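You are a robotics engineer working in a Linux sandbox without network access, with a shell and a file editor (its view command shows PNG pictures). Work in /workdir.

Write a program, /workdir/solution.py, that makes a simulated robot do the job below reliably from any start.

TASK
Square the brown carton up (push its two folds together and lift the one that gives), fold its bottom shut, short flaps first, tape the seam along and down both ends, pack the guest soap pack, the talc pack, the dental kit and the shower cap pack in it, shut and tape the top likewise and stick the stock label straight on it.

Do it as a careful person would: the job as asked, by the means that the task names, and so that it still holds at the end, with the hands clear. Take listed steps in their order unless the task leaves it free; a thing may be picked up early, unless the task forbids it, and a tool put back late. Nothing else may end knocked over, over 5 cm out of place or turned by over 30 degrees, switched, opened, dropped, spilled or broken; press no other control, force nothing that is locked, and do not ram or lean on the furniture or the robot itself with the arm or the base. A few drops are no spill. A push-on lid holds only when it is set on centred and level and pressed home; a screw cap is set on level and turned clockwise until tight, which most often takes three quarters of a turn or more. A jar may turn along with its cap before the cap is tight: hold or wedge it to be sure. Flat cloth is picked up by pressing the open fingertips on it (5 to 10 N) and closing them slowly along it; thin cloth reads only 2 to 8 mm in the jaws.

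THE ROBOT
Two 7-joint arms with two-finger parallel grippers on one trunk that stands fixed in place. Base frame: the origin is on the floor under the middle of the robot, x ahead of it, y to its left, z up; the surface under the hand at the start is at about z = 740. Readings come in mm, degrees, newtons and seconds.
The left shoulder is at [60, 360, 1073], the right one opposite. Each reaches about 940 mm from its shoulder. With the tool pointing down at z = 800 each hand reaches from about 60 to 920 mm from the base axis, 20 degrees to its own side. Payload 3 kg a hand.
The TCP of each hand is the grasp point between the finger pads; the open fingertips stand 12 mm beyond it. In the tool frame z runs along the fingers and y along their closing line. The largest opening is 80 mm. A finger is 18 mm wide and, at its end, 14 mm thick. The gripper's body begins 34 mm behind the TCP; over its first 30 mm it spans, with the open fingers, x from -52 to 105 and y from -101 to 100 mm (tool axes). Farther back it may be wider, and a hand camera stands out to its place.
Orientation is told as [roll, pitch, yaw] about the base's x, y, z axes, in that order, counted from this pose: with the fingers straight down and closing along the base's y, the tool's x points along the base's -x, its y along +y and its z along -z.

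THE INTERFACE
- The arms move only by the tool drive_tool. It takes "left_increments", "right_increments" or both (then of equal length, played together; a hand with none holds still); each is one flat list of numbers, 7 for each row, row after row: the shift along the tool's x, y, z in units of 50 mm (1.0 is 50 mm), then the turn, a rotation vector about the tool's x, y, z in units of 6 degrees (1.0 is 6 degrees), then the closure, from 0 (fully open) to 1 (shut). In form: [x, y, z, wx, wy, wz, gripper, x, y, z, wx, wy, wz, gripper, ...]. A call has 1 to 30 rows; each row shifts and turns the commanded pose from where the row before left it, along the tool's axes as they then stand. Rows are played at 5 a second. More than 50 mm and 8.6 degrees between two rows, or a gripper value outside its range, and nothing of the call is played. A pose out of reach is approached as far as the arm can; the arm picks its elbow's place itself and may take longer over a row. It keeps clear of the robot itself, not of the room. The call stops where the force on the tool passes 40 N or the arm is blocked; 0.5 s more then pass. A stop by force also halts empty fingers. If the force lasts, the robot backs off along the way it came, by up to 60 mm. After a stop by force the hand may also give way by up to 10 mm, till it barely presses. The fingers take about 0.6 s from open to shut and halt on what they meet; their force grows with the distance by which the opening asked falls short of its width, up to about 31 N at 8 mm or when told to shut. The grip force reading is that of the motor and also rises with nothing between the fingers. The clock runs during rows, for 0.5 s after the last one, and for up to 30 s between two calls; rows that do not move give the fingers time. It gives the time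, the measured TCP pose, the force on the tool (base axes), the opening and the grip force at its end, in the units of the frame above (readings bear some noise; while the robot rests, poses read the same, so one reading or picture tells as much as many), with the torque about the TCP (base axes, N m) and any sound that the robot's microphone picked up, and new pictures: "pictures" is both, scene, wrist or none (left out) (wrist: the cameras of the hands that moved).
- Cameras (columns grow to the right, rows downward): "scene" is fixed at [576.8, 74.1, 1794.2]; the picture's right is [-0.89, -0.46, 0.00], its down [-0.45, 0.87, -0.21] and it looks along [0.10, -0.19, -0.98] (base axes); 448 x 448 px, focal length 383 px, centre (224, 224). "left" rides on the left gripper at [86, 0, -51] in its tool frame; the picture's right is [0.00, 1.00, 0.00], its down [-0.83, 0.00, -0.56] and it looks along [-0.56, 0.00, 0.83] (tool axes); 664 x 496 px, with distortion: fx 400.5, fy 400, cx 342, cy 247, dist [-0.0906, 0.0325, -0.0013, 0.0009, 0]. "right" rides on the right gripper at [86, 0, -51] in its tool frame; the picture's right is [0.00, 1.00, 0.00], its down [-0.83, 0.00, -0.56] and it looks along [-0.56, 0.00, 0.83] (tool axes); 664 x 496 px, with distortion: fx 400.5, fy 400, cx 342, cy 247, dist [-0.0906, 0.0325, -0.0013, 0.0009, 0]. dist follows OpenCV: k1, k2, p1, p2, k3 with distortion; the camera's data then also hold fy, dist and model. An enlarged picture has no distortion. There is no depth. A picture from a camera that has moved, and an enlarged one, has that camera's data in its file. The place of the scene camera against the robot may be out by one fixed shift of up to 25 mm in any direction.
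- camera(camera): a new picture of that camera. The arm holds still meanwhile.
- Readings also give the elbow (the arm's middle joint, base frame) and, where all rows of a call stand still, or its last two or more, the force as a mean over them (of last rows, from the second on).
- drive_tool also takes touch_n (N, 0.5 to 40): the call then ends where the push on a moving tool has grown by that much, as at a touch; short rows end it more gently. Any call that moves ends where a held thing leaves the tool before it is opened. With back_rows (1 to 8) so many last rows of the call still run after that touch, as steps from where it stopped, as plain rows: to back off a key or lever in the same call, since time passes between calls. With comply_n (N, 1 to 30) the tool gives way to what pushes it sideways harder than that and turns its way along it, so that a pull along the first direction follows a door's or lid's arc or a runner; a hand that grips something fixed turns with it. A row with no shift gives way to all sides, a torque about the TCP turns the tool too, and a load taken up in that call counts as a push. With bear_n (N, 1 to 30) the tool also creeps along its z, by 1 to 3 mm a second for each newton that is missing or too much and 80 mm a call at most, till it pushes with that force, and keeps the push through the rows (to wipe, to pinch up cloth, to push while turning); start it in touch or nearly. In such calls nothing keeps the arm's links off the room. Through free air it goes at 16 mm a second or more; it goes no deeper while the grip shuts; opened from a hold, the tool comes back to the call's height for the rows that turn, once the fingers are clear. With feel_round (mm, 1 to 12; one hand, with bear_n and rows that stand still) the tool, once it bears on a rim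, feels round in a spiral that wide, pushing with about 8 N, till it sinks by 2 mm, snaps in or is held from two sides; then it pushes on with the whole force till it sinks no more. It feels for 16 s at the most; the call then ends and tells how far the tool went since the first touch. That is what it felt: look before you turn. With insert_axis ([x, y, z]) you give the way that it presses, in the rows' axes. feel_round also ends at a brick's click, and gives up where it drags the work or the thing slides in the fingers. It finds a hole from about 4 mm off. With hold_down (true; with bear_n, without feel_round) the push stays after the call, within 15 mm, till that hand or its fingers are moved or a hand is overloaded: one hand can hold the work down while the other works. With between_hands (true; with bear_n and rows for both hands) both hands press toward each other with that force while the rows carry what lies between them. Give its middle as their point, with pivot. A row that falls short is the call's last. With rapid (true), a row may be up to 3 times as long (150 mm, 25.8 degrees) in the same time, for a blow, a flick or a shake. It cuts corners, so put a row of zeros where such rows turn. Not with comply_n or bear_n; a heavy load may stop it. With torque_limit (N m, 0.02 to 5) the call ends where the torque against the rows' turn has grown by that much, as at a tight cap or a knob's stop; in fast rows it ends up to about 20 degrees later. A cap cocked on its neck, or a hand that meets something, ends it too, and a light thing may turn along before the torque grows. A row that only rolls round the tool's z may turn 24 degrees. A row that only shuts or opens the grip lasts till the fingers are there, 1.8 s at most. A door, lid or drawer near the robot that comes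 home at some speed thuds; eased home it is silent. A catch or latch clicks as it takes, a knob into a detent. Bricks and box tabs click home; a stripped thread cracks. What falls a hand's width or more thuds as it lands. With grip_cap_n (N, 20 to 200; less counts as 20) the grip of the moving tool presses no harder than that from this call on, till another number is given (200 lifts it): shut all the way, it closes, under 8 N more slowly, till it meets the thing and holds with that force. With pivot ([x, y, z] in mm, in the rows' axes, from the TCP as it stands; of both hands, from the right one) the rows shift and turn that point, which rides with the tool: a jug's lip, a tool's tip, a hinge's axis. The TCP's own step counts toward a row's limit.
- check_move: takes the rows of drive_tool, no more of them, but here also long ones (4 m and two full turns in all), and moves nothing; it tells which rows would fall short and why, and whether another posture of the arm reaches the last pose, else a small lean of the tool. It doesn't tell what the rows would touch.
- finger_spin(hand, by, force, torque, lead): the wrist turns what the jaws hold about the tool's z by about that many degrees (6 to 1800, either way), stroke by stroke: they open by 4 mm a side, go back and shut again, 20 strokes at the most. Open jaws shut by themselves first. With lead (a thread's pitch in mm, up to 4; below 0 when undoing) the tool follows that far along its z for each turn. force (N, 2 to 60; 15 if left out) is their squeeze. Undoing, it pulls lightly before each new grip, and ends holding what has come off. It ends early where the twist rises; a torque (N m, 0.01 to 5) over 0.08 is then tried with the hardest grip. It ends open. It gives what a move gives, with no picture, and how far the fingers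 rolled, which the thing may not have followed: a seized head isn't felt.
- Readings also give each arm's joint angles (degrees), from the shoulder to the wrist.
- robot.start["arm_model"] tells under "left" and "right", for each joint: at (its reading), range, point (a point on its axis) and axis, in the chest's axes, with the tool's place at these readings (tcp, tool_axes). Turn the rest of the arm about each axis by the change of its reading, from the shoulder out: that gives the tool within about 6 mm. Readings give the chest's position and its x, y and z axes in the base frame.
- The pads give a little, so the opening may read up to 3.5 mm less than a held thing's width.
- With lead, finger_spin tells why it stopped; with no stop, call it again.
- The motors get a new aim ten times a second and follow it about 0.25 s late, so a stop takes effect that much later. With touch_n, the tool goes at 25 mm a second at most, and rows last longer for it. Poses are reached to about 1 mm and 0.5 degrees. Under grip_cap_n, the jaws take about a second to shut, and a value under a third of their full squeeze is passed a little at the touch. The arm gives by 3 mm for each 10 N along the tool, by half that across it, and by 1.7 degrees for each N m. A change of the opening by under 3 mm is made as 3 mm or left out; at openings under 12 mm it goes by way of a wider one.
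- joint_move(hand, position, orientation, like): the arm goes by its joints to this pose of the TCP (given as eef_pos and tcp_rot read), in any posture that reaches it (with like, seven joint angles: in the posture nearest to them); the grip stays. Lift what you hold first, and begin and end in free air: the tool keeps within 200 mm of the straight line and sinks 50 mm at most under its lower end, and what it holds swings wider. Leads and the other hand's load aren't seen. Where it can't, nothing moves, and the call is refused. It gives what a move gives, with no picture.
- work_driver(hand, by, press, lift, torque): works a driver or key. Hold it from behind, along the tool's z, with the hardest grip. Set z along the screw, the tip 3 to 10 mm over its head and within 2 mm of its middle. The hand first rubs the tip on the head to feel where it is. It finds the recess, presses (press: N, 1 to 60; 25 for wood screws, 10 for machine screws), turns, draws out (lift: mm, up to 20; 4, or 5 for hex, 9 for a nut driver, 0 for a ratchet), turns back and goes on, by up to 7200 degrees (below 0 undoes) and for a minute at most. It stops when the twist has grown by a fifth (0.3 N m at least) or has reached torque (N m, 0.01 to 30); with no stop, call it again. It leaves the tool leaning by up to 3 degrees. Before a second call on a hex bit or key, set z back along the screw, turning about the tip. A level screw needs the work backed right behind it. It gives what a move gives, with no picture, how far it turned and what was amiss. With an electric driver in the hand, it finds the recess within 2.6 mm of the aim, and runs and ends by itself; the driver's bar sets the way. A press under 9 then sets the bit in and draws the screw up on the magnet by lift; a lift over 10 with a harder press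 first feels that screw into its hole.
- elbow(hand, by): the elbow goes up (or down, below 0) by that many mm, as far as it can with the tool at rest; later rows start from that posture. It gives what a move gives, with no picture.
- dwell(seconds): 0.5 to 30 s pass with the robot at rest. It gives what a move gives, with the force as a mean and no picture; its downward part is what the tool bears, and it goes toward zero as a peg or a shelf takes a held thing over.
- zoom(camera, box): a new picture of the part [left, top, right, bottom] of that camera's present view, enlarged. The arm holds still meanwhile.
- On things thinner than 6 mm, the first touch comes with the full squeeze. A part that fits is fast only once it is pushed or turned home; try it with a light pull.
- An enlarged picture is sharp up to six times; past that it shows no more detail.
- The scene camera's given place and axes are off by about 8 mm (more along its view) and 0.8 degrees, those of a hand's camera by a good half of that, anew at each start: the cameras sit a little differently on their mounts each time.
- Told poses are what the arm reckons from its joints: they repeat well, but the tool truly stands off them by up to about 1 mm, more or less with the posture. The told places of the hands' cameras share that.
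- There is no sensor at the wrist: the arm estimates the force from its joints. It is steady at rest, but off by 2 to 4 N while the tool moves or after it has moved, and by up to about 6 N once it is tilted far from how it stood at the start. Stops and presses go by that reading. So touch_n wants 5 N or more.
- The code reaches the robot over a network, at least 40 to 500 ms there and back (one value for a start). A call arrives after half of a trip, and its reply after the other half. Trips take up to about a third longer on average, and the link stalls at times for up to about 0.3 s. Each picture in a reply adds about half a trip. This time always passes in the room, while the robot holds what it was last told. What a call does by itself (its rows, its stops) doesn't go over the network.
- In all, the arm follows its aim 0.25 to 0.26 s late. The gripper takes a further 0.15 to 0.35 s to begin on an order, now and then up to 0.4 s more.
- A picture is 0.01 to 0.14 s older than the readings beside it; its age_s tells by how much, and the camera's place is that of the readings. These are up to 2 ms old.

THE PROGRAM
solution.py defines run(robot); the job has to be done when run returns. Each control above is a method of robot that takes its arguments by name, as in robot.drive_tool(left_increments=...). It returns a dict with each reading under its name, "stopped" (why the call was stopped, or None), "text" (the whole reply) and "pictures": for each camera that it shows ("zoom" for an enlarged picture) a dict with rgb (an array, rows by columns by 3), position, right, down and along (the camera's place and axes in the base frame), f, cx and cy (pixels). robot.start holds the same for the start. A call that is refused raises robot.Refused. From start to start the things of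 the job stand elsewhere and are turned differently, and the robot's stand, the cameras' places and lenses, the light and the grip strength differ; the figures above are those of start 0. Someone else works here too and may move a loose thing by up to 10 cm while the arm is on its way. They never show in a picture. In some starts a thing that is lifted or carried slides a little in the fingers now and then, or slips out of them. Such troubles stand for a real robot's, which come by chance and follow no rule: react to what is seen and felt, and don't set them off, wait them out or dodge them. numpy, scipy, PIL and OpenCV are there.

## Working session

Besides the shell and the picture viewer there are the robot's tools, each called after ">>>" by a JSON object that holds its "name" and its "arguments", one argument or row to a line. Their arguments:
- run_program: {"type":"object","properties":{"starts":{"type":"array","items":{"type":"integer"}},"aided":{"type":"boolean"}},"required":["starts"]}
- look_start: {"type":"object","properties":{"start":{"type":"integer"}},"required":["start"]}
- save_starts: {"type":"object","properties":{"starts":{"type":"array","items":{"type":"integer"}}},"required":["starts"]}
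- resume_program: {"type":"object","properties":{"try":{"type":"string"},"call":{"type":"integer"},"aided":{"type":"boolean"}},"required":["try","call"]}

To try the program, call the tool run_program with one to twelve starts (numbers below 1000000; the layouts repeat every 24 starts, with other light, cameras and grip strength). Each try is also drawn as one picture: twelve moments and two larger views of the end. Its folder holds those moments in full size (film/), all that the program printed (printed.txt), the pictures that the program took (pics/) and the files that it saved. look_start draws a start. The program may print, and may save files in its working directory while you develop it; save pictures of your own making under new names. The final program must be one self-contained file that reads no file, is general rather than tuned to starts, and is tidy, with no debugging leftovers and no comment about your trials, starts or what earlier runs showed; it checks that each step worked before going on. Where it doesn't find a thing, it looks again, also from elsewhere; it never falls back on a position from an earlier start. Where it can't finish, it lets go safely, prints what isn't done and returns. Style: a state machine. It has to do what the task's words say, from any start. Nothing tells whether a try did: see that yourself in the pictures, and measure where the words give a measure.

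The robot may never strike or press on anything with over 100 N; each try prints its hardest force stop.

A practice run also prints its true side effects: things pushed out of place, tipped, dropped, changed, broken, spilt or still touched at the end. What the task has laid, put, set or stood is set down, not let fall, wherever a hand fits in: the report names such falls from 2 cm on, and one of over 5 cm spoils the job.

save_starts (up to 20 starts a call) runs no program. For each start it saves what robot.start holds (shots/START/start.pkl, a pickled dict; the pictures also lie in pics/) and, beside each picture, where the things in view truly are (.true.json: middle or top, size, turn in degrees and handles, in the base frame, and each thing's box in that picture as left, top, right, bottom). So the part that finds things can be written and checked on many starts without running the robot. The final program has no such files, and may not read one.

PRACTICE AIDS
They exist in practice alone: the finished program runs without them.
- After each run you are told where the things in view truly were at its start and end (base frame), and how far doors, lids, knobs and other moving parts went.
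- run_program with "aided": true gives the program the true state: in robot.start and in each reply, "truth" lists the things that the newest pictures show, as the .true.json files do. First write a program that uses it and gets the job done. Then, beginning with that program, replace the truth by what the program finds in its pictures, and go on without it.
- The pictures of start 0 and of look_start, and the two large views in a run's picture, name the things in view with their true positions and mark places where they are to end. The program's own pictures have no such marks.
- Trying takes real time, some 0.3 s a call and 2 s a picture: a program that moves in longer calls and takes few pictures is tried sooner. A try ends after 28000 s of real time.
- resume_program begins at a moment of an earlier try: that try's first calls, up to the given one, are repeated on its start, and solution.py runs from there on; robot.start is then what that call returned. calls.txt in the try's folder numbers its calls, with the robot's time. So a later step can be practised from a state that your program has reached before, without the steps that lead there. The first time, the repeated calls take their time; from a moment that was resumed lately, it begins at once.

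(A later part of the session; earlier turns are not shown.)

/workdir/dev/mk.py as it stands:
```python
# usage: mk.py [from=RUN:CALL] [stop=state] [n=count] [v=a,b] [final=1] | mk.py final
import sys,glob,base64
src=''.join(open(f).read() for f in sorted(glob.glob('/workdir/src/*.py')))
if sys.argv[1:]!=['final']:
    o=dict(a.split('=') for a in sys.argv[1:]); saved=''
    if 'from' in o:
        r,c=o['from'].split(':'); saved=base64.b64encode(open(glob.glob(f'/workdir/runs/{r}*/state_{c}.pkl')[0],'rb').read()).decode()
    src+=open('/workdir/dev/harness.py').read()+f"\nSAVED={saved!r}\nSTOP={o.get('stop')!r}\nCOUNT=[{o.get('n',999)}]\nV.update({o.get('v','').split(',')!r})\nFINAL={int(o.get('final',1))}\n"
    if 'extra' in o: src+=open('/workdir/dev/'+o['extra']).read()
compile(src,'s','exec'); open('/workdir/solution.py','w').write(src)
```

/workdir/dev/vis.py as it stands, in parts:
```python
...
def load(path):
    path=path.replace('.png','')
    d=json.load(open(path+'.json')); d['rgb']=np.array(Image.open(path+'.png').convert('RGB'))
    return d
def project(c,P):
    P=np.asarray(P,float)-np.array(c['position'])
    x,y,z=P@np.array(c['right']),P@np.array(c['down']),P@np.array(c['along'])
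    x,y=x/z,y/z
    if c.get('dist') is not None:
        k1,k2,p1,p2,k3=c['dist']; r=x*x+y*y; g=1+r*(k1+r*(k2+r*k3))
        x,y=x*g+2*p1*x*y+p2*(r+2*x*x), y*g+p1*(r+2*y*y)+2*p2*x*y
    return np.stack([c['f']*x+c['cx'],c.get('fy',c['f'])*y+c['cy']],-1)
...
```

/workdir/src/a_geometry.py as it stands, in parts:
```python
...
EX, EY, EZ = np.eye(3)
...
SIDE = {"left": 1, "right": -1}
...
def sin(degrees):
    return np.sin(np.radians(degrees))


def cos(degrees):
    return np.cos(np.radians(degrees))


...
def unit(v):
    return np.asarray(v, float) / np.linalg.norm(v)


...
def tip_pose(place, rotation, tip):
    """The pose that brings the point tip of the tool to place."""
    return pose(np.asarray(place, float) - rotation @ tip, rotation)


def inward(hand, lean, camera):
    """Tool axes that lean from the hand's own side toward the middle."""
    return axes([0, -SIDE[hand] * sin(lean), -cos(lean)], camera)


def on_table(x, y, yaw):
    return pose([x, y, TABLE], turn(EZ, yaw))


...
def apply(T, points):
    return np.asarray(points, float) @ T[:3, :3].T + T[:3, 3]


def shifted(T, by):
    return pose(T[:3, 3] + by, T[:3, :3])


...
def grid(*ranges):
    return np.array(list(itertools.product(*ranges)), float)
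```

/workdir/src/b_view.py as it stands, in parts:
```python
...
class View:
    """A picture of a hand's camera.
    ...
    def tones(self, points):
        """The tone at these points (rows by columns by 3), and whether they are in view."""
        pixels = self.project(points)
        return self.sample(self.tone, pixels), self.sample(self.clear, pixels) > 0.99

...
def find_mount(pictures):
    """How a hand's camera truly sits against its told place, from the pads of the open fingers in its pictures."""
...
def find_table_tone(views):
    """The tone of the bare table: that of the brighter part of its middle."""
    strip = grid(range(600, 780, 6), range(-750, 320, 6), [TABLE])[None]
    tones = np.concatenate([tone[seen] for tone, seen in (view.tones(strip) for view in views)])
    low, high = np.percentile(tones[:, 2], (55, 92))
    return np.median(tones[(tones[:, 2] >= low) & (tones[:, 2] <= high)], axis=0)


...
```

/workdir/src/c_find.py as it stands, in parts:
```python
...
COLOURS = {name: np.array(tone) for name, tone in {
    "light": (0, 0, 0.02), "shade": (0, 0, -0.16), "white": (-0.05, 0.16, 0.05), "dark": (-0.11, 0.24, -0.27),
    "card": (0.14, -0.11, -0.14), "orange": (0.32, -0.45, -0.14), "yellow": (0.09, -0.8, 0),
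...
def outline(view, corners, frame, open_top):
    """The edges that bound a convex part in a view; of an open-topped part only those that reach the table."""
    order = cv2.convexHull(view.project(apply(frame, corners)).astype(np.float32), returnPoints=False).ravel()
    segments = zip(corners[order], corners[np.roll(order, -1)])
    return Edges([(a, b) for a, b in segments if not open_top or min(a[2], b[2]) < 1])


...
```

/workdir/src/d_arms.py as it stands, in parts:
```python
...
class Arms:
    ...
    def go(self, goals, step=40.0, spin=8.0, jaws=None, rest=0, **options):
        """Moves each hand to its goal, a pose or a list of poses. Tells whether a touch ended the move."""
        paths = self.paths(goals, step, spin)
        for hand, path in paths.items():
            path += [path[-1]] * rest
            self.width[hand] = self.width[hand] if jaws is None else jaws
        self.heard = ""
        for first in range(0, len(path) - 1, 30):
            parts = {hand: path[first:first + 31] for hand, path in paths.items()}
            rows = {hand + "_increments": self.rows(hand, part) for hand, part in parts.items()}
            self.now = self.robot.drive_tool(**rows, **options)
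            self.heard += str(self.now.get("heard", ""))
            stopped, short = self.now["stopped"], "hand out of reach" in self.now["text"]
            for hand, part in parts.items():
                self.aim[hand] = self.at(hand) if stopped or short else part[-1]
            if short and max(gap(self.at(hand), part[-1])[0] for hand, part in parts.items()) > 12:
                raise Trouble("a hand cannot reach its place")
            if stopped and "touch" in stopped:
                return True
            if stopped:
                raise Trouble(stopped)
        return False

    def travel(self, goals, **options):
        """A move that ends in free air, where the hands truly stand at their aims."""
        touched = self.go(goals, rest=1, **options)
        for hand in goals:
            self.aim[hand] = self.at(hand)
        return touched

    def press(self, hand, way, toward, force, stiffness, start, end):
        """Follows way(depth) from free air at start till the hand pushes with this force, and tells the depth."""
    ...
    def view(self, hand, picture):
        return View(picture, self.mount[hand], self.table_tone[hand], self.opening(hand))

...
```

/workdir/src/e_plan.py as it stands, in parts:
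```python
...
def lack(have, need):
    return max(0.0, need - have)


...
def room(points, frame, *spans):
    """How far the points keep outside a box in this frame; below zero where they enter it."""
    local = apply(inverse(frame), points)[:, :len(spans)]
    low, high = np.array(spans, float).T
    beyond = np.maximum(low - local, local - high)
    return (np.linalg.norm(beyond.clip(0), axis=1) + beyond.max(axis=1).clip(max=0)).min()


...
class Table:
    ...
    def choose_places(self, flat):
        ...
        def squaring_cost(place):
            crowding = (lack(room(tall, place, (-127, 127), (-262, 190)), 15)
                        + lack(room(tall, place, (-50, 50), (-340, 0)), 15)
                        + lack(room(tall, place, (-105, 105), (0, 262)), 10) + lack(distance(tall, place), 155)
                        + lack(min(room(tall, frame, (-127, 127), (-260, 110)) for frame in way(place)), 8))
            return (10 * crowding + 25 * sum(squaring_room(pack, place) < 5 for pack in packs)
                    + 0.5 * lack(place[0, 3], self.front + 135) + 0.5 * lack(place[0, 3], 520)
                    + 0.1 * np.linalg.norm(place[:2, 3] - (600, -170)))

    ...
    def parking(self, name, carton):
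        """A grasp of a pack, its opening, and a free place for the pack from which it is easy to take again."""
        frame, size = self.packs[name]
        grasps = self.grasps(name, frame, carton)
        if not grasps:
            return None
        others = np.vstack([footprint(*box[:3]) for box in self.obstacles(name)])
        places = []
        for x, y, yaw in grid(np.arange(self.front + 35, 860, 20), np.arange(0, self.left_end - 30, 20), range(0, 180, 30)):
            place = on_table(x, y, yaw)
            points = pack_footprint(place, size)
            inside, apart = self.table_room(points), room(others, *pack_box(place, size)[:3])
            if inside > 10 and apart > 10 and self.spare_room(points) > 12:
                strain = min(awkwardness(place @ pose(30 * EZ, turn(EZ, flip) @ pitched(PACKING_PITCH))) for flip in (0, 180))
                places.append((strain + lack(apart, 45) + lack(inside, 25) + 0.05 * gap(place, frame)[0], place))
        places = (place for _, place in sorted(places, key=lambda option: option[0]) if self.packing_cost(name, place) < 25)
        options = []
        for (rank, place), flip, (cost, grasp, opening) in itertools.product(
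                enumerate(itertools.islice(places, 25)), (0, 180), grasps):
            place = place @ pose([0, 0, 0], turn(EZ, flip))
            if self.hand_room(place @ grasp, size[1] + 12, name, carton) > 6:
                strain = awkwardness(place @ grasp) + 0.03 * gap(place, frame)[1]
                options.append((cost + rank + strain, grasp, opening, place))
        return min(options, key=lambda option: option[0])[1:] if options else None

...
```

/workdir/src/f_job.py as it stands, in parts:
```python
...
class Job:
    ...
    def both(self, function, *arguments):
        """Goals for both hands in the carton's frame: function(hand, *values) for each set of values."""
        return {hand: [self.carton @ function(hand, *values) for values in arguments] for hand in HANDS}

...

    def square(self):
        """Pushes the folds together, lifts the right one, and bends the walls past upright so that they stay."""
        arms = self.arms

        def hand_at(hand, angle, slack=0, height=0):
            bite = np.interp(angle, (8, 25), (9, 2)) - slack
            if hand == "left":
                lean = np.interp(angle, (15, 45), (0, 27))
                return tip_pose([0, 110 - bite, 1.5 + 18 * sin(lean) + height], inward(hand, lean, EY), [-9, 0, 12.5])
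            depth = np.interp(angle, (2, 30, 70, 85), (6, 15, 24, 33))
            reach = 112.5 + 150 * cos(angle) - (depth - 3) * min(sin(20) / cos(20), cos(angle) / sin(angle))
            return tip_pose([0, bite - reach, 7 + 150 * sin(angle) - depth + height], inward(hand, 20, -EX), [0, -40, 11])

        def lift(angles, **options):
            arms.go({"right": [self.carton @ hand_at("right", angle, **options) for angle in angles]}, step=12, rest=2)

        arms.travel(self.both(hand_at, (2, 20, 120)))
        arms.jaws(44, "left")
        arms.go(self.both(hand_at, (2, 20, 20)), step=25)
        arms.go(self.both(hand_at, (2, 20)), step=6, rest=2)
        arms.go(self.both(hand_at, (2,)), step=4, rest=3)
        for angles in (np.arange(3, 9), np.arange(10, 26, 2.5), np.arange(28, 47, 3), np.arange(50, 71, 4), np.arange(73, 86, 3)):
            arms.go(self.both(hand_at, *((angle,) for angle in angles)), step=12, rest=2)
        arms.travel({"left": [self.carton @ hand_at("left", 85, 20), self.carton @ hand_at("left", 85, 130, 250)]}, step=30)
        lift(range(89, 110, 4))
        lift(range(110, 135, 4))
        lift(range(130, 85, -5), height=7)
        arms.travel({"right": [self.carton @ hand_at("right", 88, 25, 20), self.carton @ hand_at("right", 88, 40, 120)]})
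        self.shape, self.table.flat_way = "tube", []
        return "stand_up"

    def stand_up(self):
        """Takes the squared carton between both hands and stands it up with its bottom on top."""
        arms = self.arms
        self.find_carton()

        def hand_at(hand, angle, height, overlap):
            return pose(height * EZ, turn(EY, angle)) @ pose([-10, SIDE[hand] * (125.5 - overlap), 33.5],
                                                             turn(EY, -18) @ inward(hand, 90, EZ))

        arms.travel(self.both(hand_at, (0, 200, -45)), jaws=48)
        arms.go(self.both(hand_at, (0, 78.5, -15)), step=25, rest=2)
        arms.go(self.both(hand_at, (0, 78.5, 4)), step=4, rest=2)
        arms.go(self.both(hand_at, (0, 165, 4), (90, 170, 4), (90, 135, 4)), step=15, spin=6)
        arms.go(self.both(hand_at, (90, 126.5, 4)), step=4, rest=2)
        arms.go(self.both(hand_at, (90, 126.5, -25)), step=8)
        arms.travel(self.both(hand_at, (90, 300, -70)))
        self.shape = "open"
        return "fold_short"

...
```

View /workdir/dev/m1.png

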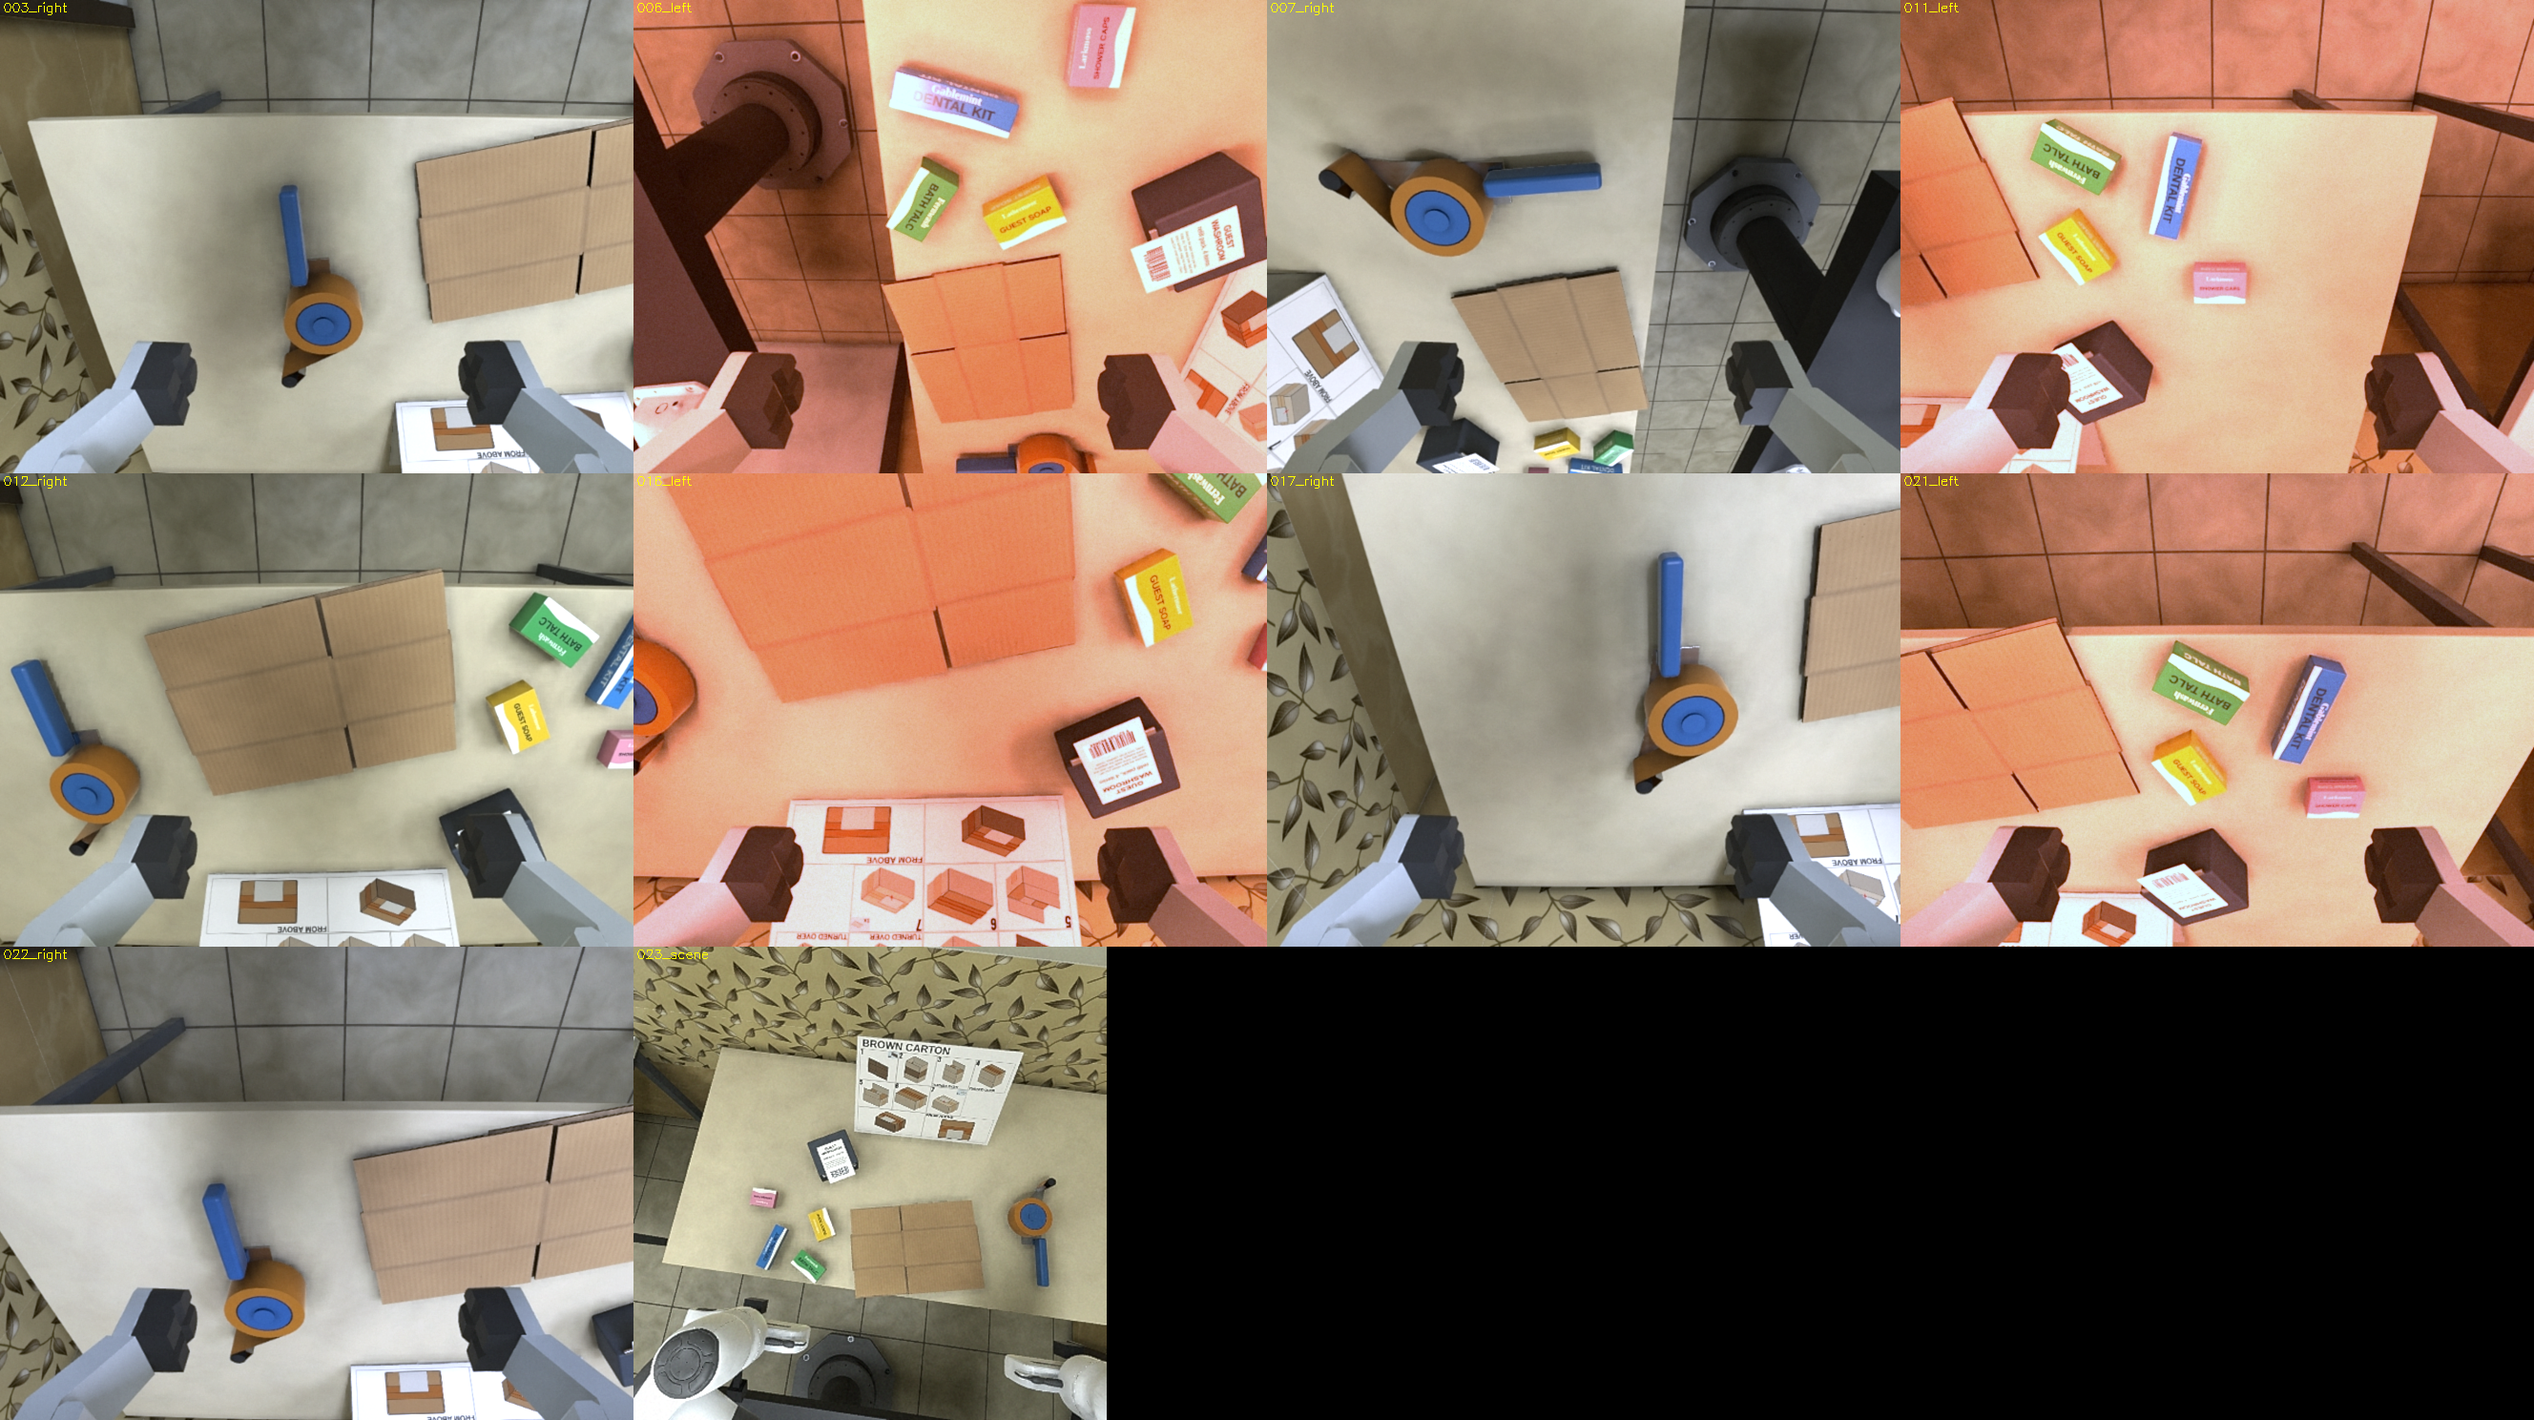

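```bash
cd /workdir/dev; cat > off.py <<'EOF'
import sys,pickle,time,glob,os,json
exec(''.join(open(f).read() for f in sorted(glob.glob('/workdir/src/[a-f]_*.py'))))
from vis import tile, save, load
np.set_printoptions(precision=2,suppress=True,linewidth=200)
def pics(run):
    d=sorted(glob.glob(f'/workdir/runs/{run}*'))[-1]
    return {os.path.basename(f)[:-4]:f for f in sorted(glob.glob(d+'/pics/*.png'))}
def state(run,call=None):
    d=sorted(glob.glob(f'/workdir/runs/{run}*'))[-1]
    fs=sorted(glob.glob(d+'/state_*.pkl'),key=lambda f:int(f.split('_')[-1][:-4]))
    return pickle.load(open(fs[-1] if call is None else d+f'/state_{call}.pkl','rb'))[1]
def draw(im,view,model,frame,col=(0,255,0),open_top=False):
    for _,c in model:
        for p in view.project(apply(frame,outline(view,c,frame,open_top).points)): cv2.circle(im,(int(round(p[0])),int(round(p[1]))),1,col,-1)
EOF
cat > t1.py <<'EOF'
from off import *
P=pics('050')
L=[load(P[k]) for k in ('002_left','006_left')]; m=find_mount(L); t=find_table_tone([View(p,m,0,80) for p in L]); print(m[:3,3],t)
F=on_table(818,93,29)
for k in ('002_left','006_left','016_left'):
    v=View(load(P[k]),m,t,80); print(k,v.tones(apply(F,grid((0,70),(-48,48),[74]))[None])[0][0].mean(0), v.tones(np.array([[[600,-150,747.]]]))[0])
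s=load(P['023_scene'])
def ray(c,u,v): return np.array(c['position']),unit(np.array(c['along'])+(u-c['cx'])/c['f']*np.array(c['right'])+(v-c['cy'])/c.get('fy',c['f'])*np.array(c['down']))
k=2656/2576
for u,v in ((868,1148),(1004,1164)):
    p,d=ray(s,(u*k-664)*448/496,(v*k-992)*448/496); print('board foot',p+d*(740-p[2])/d[2])
for u,v in ((874,1052),(1040,1068)):
    p,d=ray(s,(u*k-664)*448/496,(v*k-992)*448/496); print('board top',[p+d*(z-p[2])/d[2] for z in (950,1050,1100)])
EOF
python3 t1.py
```

```text
[2.6  0.65 1.8 ] [ 0.64 -0.67  1.48]
002_left [ 0.17  0.22 -0.24] [[[ 0.21 -0.14 -0.06]]]
006_left [ 0.17  0.23 -0.23] [[[ 0.27 -0.12 -0.08]]]
016_left [ 0.17  0.22 -0.26] [[[ 0.27 -0.11 -0.08]]]
board foot [928.35  91.76 740.  ]
board foot [ 932.21 -338.53  740.  ]
board top [array([1121.04,   93.78,  950.  ]), array([1045.73,   80.08, 1050.  ]), array([1008.08,   73.23, 1100.  ])]
board top [array([1131.59, -354.95,  950.  ]), array([1054.99, -313.89, 1050.  ]), array([1016.7 , -293.36, 1100.  ])]
```

```bash
cd /workdir; sed -i 's/"dark": (-0.11, 0.24, -0.27)/"dark": (0, 0.24, -0.27)/' src/c_find.py; sed -i 's/np.arange(self.front + 35, 860, 20)/self.front + np.arange(35, 400, 20)/' src/e_plan.py; python3 dev/mk.py stop=stand_up v=fit,square,drag,clear_space
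```

```text
(no output)
```

>>> {"name": "run_program", "arguments": {
  "starts": [6],
  "aided": true
}}

```text
start 6: the program ran to its end; ended at 35 s after 15 calls; force stops 0; side effects: gc soap is still touched; picture: runs/051_start6/film.png
truly, at the start (base frame, mm): brown carton middle [594.0, -94.0, 742.0], turned -78.0 degrees; guest soap pack middle [638.0, 109.0, 756.0], turned 29.0 degrees; brown carton inside top [551.0, -104.0, 818.0], turned -78.0 degrees; talc pack middle [518.0, 127.0, 757.0], turned -121.0 degrees; dental kit middle [556.0, 240.0, 754.0], turned -16.0 degrees; shower cap pack middle [693.0, 293.0, 754.0], turned 89.0 degrees; stock label middle [818.0, 93.0, 815.0], turned -61.0 degrees; brown carton back bottom flap middle [538.0, -259.0, 751.0], turned to 0.0 degrees (shut 90.0, open 0.0); brown carton back wall middle [625.0, -241.0, 751.0], turned to 178.0 degrees (shut 90.0, open 0.0); brown carton front bottom flap middle [508.0, -113.0, 742.0], turned to 0.0 degrees (shut 90.0, open 0.0); brown carton left bottom flap middle [504.0, -78.0, 748.0], turned to 0.0 degrees (shut 90.0, open 0.0); brown carton left wall middle [587.0, -60.0, 748.0], turned to 2.0 degrees (shut 90.0, open 0.0); brown carton back top flap middle [712.0, -223.0, 751.0], turned to 0.0 degrees (shut 90.0, open 0.0); brown carton front top flap middle [681.0, -76.0, 742.0], turned to 0.0 degrees (shut 90.0, open 0.0); brown carton left top flap middle [670.0, -43.0, 748.0], turned to 0.0 degrees (shut 90.0, open 0.0); blue tape gun middle [701.0, -497.0, 769.0], turned 4.0 degrees
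truly, at the end (base frame, mm): brown carton middle [594.0, -94.0, 742.0], turned -78.0 degrees; guest soap pack middle [682.0, 159.0, 756.0], turned -30.0 degrees; brown carton inside top [551.0, -104.0, 818.0], turned -78.0 degrees; talc pack middle [518.0, 127.0, 757.0], turned -121.0 degrees; dental kit middle [556.0, 240.0, 754.0], turned -16.0 degrees; shower cap pack middle [693.0, 293.0, 754.0], turned 89.0 degrees; stock label middle [818.0, 93.0, 815.0], turned -61.0 degrees; label feeder middle [840.0, 106.0, 777.0], turned -61.0 degrees; brown carton left top flap middle [670.0, -43.0, 748.0], turned to 0.0 degrees (shut 90.0, open 0.0); brown carton front top flap middle [681.0, -76.0, 742.0], turned to 0.0 degrees (shut 90.0, open 0.0); brown carton left wall middle [587.0, -60.0, 748.0], turned to 2.0 degrees (shut 90.0, open 0.0); brown carton left bottom flap middle [504.0, -78.0, 748.0], turned to 0.0 degrees (shut 90.0, open 0.0); brown carton front bottom flap middle [508.0, -113.0, 742.0], turned to 0.0 degrees (shut 90.0, open 0.0); brown carton back top flap middle [712.0, -223.0, 751.0], turned to 0.0 degrees (shut 90.0, open 0.0); blue tape gun middle [701.0, -497.0, 769.0], turned 4.0 degrees; brown carton back wall middle [625.0, -241.0, 751.0], turned to 178.0 degrees (shut 90.0, open 0.0)
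truly, parts that move: brown carton back bottom flap turns from 90 (shut) to 0 (open) degrees: 0 at the start, 0 to 0 on the way, 0 at the end; brown carton back wall turns from 90 (shut) to 0 (open) degrees: 178 at the start, 178 to 178 on the way, 178 at the end; brown carton front bottom flap turns from 90 (shut) to 0 (open) degrees: 0 at the start, 0 to 0 on the way, 0 at the end; brown carton left bottom flap turns from 90 (shut) to 0 (open) degrees: 0 at the start, 0 to 0 on the way, 0 at the end; brown carton left wall turns from 90 (shut) to 0 (open) degrees: 2 at the start, 2 to 2 on the way, 2 at the end; brown carton back top flap turns from 90 (shut) to 0 (open) degrees: 0 at the start, 0 to 0 on the way, 0 at the end; brown carton front top flap turns from 90 (shut) to 0 (open) degrees: 0 at the start, 0 to 0 on the way, 0 at the end; brown carton left top flap turns from 90 (shut) to 0 (open) degrees: 0 at the start, 0 to 0 on the way, 0 at the end
[survey] call 0 t=0
    front 466.0 left 546.0 Q [ 606. -150.] W [ 636. -180.] 5; brown  [-1.5 -1.2] 0.2 blue t [ 1.2 -1.1] 0.2 stock  [-0.3 -0.1] 0.1 talc p [-0.2 -0.4] -0.4 guest  [-1.4  0.3] -0.2 shower [-1.   1.4] 1.0 dental [-0.1  0.4] 0.3
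[clear_space] call 6 t=7
    #7 L p=[637. 109. 879.] e=[ 0.5 -0.3 -1. ] F=[-0.1 -0.4  0.9] o=80.0  
    fit yellow [637.4 109.1] 29.5 s=0.77 moved 0.9
    #9 L p=[638. 109. 801.] e=[ 0.9 -0.1  1.2] F=[-1.2 -0.4  0.6] o=80.0  
    #10 L p=[638. 109. 771.] e=[0.4 0.  0.7] F=[-0.9 -1.4  1.8] o=80.0  
    #11 L p=[638. 109. 771.] e=[0.3 0.1 0.7] F=[-0.9 -1.3  1.7] o=53.8  
    #12 L p=[681. 160. 810.] e=[-0.1 -0.1  0.5] F=[ 0.  -0.7  0.4] o=53.8  
    #13 L p=[681. 160. 793.] e=[-0.1  0.3  0.6] F=[-0.4 -1.3  0.3] o=53.8  
    #14 L p=[682. 160. 770.] e=[0. 0. 0.] F=[-0.8 -1.5  1.4] o=53.8  stopped in row 7 (left hand): the force on the tool changed by as much as was asked; the commanded pose now lies on the row's line, as far along as the tool got
                   ~~~~~~~~~~~~~~~~^^^^^^^
  File "solution.py", line 919, in move_a_pack
    return self.moves < 14 and (any(map(self.park, names)) or any(map(self.slide, names)))
                                ~~~^^^^^^^^^^^^^^^^^^^^^^^
  File "solution.py", line 898, in park
    self.set_pack_down(name, place @ grasp)
    ~~~~~~~~~~~~~~~~~~^^^^^^^^^^^^^^^^^^^^^
  File "solution.py", line 886, in set_pack_down
    arms.go({"left": raised(goal, -4)}, step=4, touch_n=7)
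    ~~~~~~~^^^^^^^^^^^^^^^^^^^^^^^^^^^^^^^^^^^^^^^^^^^^^^^
  File "solution.py", line 1276, in _vgo
    try: return _go(self,goals,*a,**o)
                ~~~^^^^^^^^^^^^^^^^^^^
  File "solution.py", line 481, in go
    raise Trouble(stopped)
<run_path>.Trouble: stopped in row 7 (left hand): the force on the tool changed by as much as was asked; the commanded pose now lies on the row's line, as far along as the tool got

END 14 34.8
btf=0 bw=178 fbf=0 ftf=0 lbf=0 ltf=0 lw=2  C=[594.0, -94.0, 742.0] -78.0 tilt 0
```

```bash
cd /workdir; sed -i 's/if stopped and "touch" in stopped:/if stopped and "as was asked" in stopped:/' src/d_arms.py; python3 dev/mk.py from=051:6 stop=stand_up v=fit,square,drag
```

```text
(no output)
```

>>> {"name": "resume_program", "arguments": {
  "try": "051_start6",
  "call": 6,
  "aided": true
}}

```text
start 6: the program ran to its end; ended at 74 s after 36 calls; force stops 1, the hardest at 44 N; side effects: gc carton right is still touched; gc carton left is still touched; gc carton back is still touched; picture: runs/052_start6/film.png
truly, at the start (base frame, mm): brown carton middle [594.0, -94.0, 742.0], turned -78.0 degrees; guest soap pack middle [638.0, 109.0, 756.0], turned 29.0 degrees; brown carton inside top [551.0, -104.0, 818.0], turned -78.0 degrees; talc pack middle [518.0, 127.0, 757.0], turned -121.0 degrees; dental kit middle [556.0, 240.0, 754.0], turned -16.0 degrees; shower cap pack middle [693.0, 293.0, 754.0], turned 89.0 degrees; stock label middle [818.0, 93.0, 815.0], turned -61.0 degrees; brown carton back bottom flap middle [538.0, -259.0, 751.0], turned to 0.0 degrees (shut 90.0, open 0.0); brown carton back wall middle [625.0, -241.0, 751.0], turned to 178.0 degrees (shut 90.0, open 0.0);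 brown carton front bottom flap middle [508.0, -113.0, 742.0], turned to 0.0 degrees (shut 90.0, open 0.0); brown carton left bottom flap middle [504.0, -78.0, 748.0], turned to 0.0 degrees (shut 90.0, open 0.0); brown carton left wall middle [587.0, -60.0, 748.0], turned to 2.0 degrees (shut 90.0, open 0.0); brown carton back top flap middle [712.0, -223.0, 751.0], turned to 0.0 degrees (shut 90.0, open 0.0); brown carton front top flap middle [681.0, -76.0, 742.0], turned to 0.0 degrees (shut 90.0, open 0.0); brown carton left top flap middle [670.0, -43.0, 748.0], turned to 0.0 degrees (shut 90.0, open 0.0); blue tape gun middle [701.0, -497.0, 769.0], turned 4.0 degrees
truly, at the end (base frame, mm): brown carton middle [609.0, -133.0, 769.0], turned -88.0 degrees; guest soap pack middle [681.0, 159.0, 756.0], turned -31.0 degrees; brown carton inside top [564.0, -118.0, 844.0], turned -88.0 degrees; dental kit middle [556.0, 240.0, 754.0], turned -16.0 degrees; shower cap pack middle [693.0, 293.0, 754.0], turned 89.0 degrees; stock label middle [818.0, 93.0, 815.0], turned -61.0 degrees; brown carton back wall middle [612.0, -225.0, 891.0], turned to 140.5 degrees (shut 90.0, open 0.0); brown carton left wall middle [608.0, -70.0, 808.0], turned to 39.5 degrees (shut 90.0, open 0.0); brown carton back bottom flap middle [523.0, -227.0, 891.0], turned to 0.1 degrees (shut 90.0, open 0.0); brown carton back top flap middle [701.0, -222.0, 891.0], turned to 0.0 degrees (shut 90.0, open 0.0); brown carton left top flap middle [693.0, -68.0, 807.0], turned to 0.0 degrees (shut 90.0, open 0.0); brown carton left bottom flap middle [523.0, -73.0, 808.0], turned to 0.0 degrees (shut 90.0, open 0.0); brown carton front top flap middle [698.0, -131.0, 769.0], turned to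 0.1 degrees (shut 90.0, open 0.0); brown carton front bottom flap middle [521.0, -136.0, 769.0], turned to 0.1 degrees (shut 90.0, open 0.0); label feeder middle [840.0, 106.0, 777.0], turned -61.0 degrees; blue tape gun middle [701.0, -497.0, 769.0], turned 4.0 degrees
truly, parts that move: brown carton back bottom flap turns from 90 (shut) to 0 (open) degrees: 0 at the start, 0 to 0.1 on the way, 0.1 at the end; brown carton back wall turns from 90 (shut) to 0 (open) degrees: 178 at the start, 139.2 to 178 on the way, 140.5 at the end; brown carton front bottom flap turns from 90 (shut) to 0 (open) degrees: 0 at the start, 0 to 0.1 on the way, 0.1 at the end; brown carton left bottom flap turns from 90 (shut) to 0 (open) degrees: 0 at the start, 0 to 0 on the way, 0 at the end; brown carton left wall turns from 90 (shut) to 0 (open) degrees: 2 at the start, 2 to 40.9 on the way, 39.5 at the end; brown carton back top flap turns from 90 (shut) to 0 (open) degrees: 0 at the start, 0 to 0 on the way, 0 at the end; brown carton front top flap turns from 90 (shut) to 0 (open) degrees: 0 at the start, 0 to 0.1 on the way, 0.1 at the end; brown carton left top flap turns from 90 (shut) to 0 (open) degrees: 0 at the start, 0 to 0 on the way, 0 at the end
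ilt 0
[square] call 31 t=51
    #32 L p=[602. -16. 874.] e=[-0.8  0.4 -0.3] F=[ 0.3 -0.4  0.4] o=79.8 R p=[ 612. -384.  890.] e=[ 0.2  0.5 -0.5] F=[-1.9  0.   1.3] o=80.0  
    #33 L p=[602. -16. 874.] e=[0.1 0.1 0.1] F=[ 0.3 -0.3  0.4] o=43.8  
    #34 L p=[604. -16. 774.] e=[0.7 0.1 0.1] F=[ 0.1 -1.7  0.5] o=43.8 R p=[ 611. -384.  790.] e=[-0.7  0.2 -0.6] F=[-1.1 -0.6  0. ] o=80.0  
    #35 L p=[604. -17. 754.] e=[ 0.8 -0.5  0.3] F=[-0.8 -0.3  1.4] o=43.8 R p=[ 611. -385.  770.] e=[-0.1 -0.  -0.1] F=[-2.  -0.7  1.8] o=80.0  
    #36 L p=[606. -29. 754.] e=[2.1 7.7 0.3] F=[-2.2 17.4  4.4] o=43.8 R p=[ 611. -373.  771.] e=[ 0.2 -8.6  0.4] F=[ -0.5 -17.3   0.1] o=80.0  
    #37 L p=[606. -28. 754.] e=[2.1 8.  0.2] F=[-2.9 19.5  5. ] o=43.8 R p=[ 612. -372.  785.] e=[ 0.6 -9.7  0.9] F=[ -0.9 -19.1   0.3] o=80.0  
    #38 L p=[605. -21. 754.] e=[ 1.2  6.5 -1.7] F=[-2.1 12.9  0.8] o=43.8 R p=[ 611. -363.  822.] e=[ 0.6 -8.1  1.4] F=[ -0.6 -15.4   2. ] o=80.0  
    #39 L p=[604. -21. 755.] e=[ 1.2  3.9 -1.7] F=[-1.1  9.6 -4. ] o=43.8 R p=[ 611. -327.  862.] e=[ 0.6 -5.2  1.7] F=[ -1.2 -12.1   2.8] o=80.0  
    #40 L p=[606. -13. 755.] e=[ 2.9 11.2 -1.9] F=[-3.6 24.8 -3.3] o=43.8 R p=[ 612. -282.  894.] e=[  2.7 -15.1   5.7] F=[ -1.4 -32.2  11. ] o=80.2  
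    #41 L p=[607. -11. 755.] e=[0. 0. 0.] F=[ 0.1  3.9 -1.4] o=43.8 R p=[ 613. -280.  898.] e=[0. 0. 0.] F=[-1.5 -5.   3.9] o=80.0  stopped in row 3 (right hand): the force on the tool passed its limit at 44 N (the readings are from after the stop); the commanded pose is now the measured one
Traceback (most recent call last):
  File "solution.py", line 1327, in run
    try: job.run(name)
         ~~~~~~~^^^^^^
  File "solution.py", line 1253, in run
    state = getattr(self, state)()
  File "solution.py", line 1317, in g
    r=f(self)
  File "solution.py", line 997, in square
    arms.go(self.both(hand_at, *((angle,) for angle in angles)), step=12, rest=2)
    ~~~~~~~^^^^^^^^^^^^^^^^^^^^^^^^^^^^^^^^^^^^^^^^^^^^^^^^^^^^^^^^^^^^^^^^^^^^^^
  File "solution.py", line 1276, in _vgo
    try: return _go(self,goals,*a,**o)
                ~~~^^^^^^^^^^^^^^^^^^^
  File "solution.py", line 481, in go
    raise Trouble(stopped)
<run_path>.Trouble: stopped in row 3 (right hand): the force on the tool passed its limit at 44 N (the readings are from after the stop); the commanded pose is now the measured one

END 41 73.7
bbf=0.1 btf=0 bw=140.5 lbf=0 ltf=0 lw=39.5 rbf=-0 rtf=-0 rw=39.5  C=[610.0, -133.0, 769.0] -88.0 tilt 13
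```

```bash
cd /workdir; python3 - <<'EOF'
s=open('src/f_job.py').read()
a=s.index("    def square(self):"); b=s.index("    def stand_up(self):")
s=s[:a]+'''    def square(self):
        """Pushes the folds together, lifts the right one, and bends the walls past upright so that they stay."""
        arms = self.arms

        def hand_at(hand, angle, slack=0, height=0):
            bite = np.interp(angle, (8, 25, 80), (10, 3, 0)) - slack
            if hand == "left":
                lean = np.interp(angle, (15, 45), (0, 27))
                place = [0, 109 - bite, 1.5 + 18 * sin(lean) + height]
            else:
                lean = np.interp(angle, (25, 60), (-8, 0))
                place = [0, bite - 110 - 150 * cos(angle) - 4 * sin(angle),
                         1.5 + 150 * sin(angle) - np.interp(angle, (30, 80), (0, 17)) + height]
            return tip_pose(place, inward(hand, lean, SIDE[hand] * EY), [-9, 0, 12.5])

        def palm(angle, depth):
            return self.carton @ hand_at("right", angle, 0, -25 - depth)

        arms.travel(self.both(hand_at, (0, 20, 120)), jaws=44)
        arms.go(self.both(hand_at, (0, 20, 20)), step=25)
        arms.go(self.both(hand_at, (0, 20)), step=6, rest=1)
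        arms.go(self.both(hand_at, (0,)), step=4, rest=3)
        for angles in (np.arange(1, 9), np.arange(10, 26, 2.5), np.arange(28, 47, 3), np.arange(50, 71, 4), np.arange(73, 83, 3)):
            arms.go(self.both(hand_at, *((angle,) for angle in angles)), step=12, rest=2)
        depth = arms.press("right", lambda depth: palm(82, depth), -EZ, 13, 3, -8, 14)
        arms.travel({"left": [self.carton @ hand_at("left", 82, 20), self.carton @ hand_at("left", 82, 130, 250)]}, step=30)
        arms.go({"right": [palm(angle, depth) for angle in range(86, 111, 4)]}, step=12, rest=2)
        arms.go({"right": [palm(angle, depth) for angle in range(114, 135, 4)]}, step=12, rest=2)
        arms.go({"right": [palm(angle, depth - 6) for angle in range(130, 85, -5)]}, step=12, rest=2)
        arms.travel({"right": shifted(arms.aim["right"], (0, -30, 100))}, step=15)
        self.shape, self.table.flat_way = "tube", []
        return "stand_up"

'''+s[b:]
open('src/f_job.py','w').write(s)
s=open('src/e_plan.py').read()
s=s.replace('''                        + lack(room(tall, place, (-50, 50), (-340, 0)), 15)
                        + lack(room(tall, place, (-105, 105), (0, 262)), 10)''','''                        + lack(room(tall, place, (-105, 105), (-305, 262)), 10)''')
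open('src/e_plan.py','w').write(s)
EOF
python3 dev/mk.py from=052:31 stop=turn_carton v=square,stand_up,fold_short; head -c 1500 runs/052_start6/printed.txt
```

```text
[clear_space] call 6 t=7
    fit yellow [637.1 109.6] 30.2 s=0.77 moved 0.6
[clear_space] call 16 t=29
[drag] call 16 t=29
    #17 L p=[ 565.   33. 1056.] e=[0.  0.2 0. ] F=[-0.1 -0.9 -0.5] o=79.8 R p=[ 652. -370. 1056.] e=[ 0.5 -0.2  0.5] F=[-1.4 -1.  -0.1] o=80.0  
    fit card [593.9 -94.8] 12.1 s=0.59 moved 1.5
    carton [593.9 -94.8] 12.1 s=0.59 | bbf=0 bw=178 lbf=0 ltf=0 lw=2 rbf=-0 rtf=-0 rw=2  C=[594.0, -94.0, 742.0] -78.0 tilt 0
    #20 L p=[ 565.  153. 1056.] e=[-0.1 -0.1 -0.5] F=[ 0.  -1.4 -0.1] o=79.8 R p=[ 607. -152.  861.] e=[0.3 1.4 0.8] F=[-0.4 -0.1  1.3] o=80.0  
    #21 R p=[ 607. -154.  781.] e=[ 0.4 -0.3  0.6] F=[-1.7  0.   2. ] o=80.0  
    #22 R p=[ 607. -153.  768.] e=[0.2 0.3 0.2] F=[-1.   0.1  1.5] o=80.0  
    #23 R p=[ 607. -153.  765.] e=[0.2 0.5 1. ] F=[-2.6 -0.1  6.2] o=80.0  
    #24 R p=[ 607. -153.  765.] e=[0.2 0.6 3.6] F=[-2.3 -0.7 10.4] o=80.0  
    #25 R p=[ 607. -153.  764.] e=[0.2 0.6 5.1] F=[-3.3 -1.1 13. ] o=80.0  
    #26 R p=[ 607. -153.  764.] e=[0.3 0.6 6.1] F=[-4.2 -1.4 15.3] o=80.0  
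    #27 R p=[ 608. -207.  765.] e=[2.1 3.  6.3] F=[-0.1  6.4 14.5] o=79.0  
    #28 R p=[ 606. -211.  860.] e=[-0.5 -0.8 -0.4] F=[-1.4  1.   0.5] o=80.0  
[drag] call 28 t=48
    #29 L p=[ 605.  -20. 1057.] e=[-0.8 -0.9  1. ] F=[ 0.4 -1.4 -0.3] o=79.8 R p=[ 606. -432. 1056.] e=[ 0.3 -0.5  0.3] F=[-0.9  0.   0.2] o=80.0  
    fit card [ 606.  -146.2] 1.3 s=0.61 moved 3.8
    carton [ 606.  -146.2] 1.3 s=0.61 | bbf=0 bw=178 lbf=0 ltf=0 lw=2 rbf=-0 rtf
```

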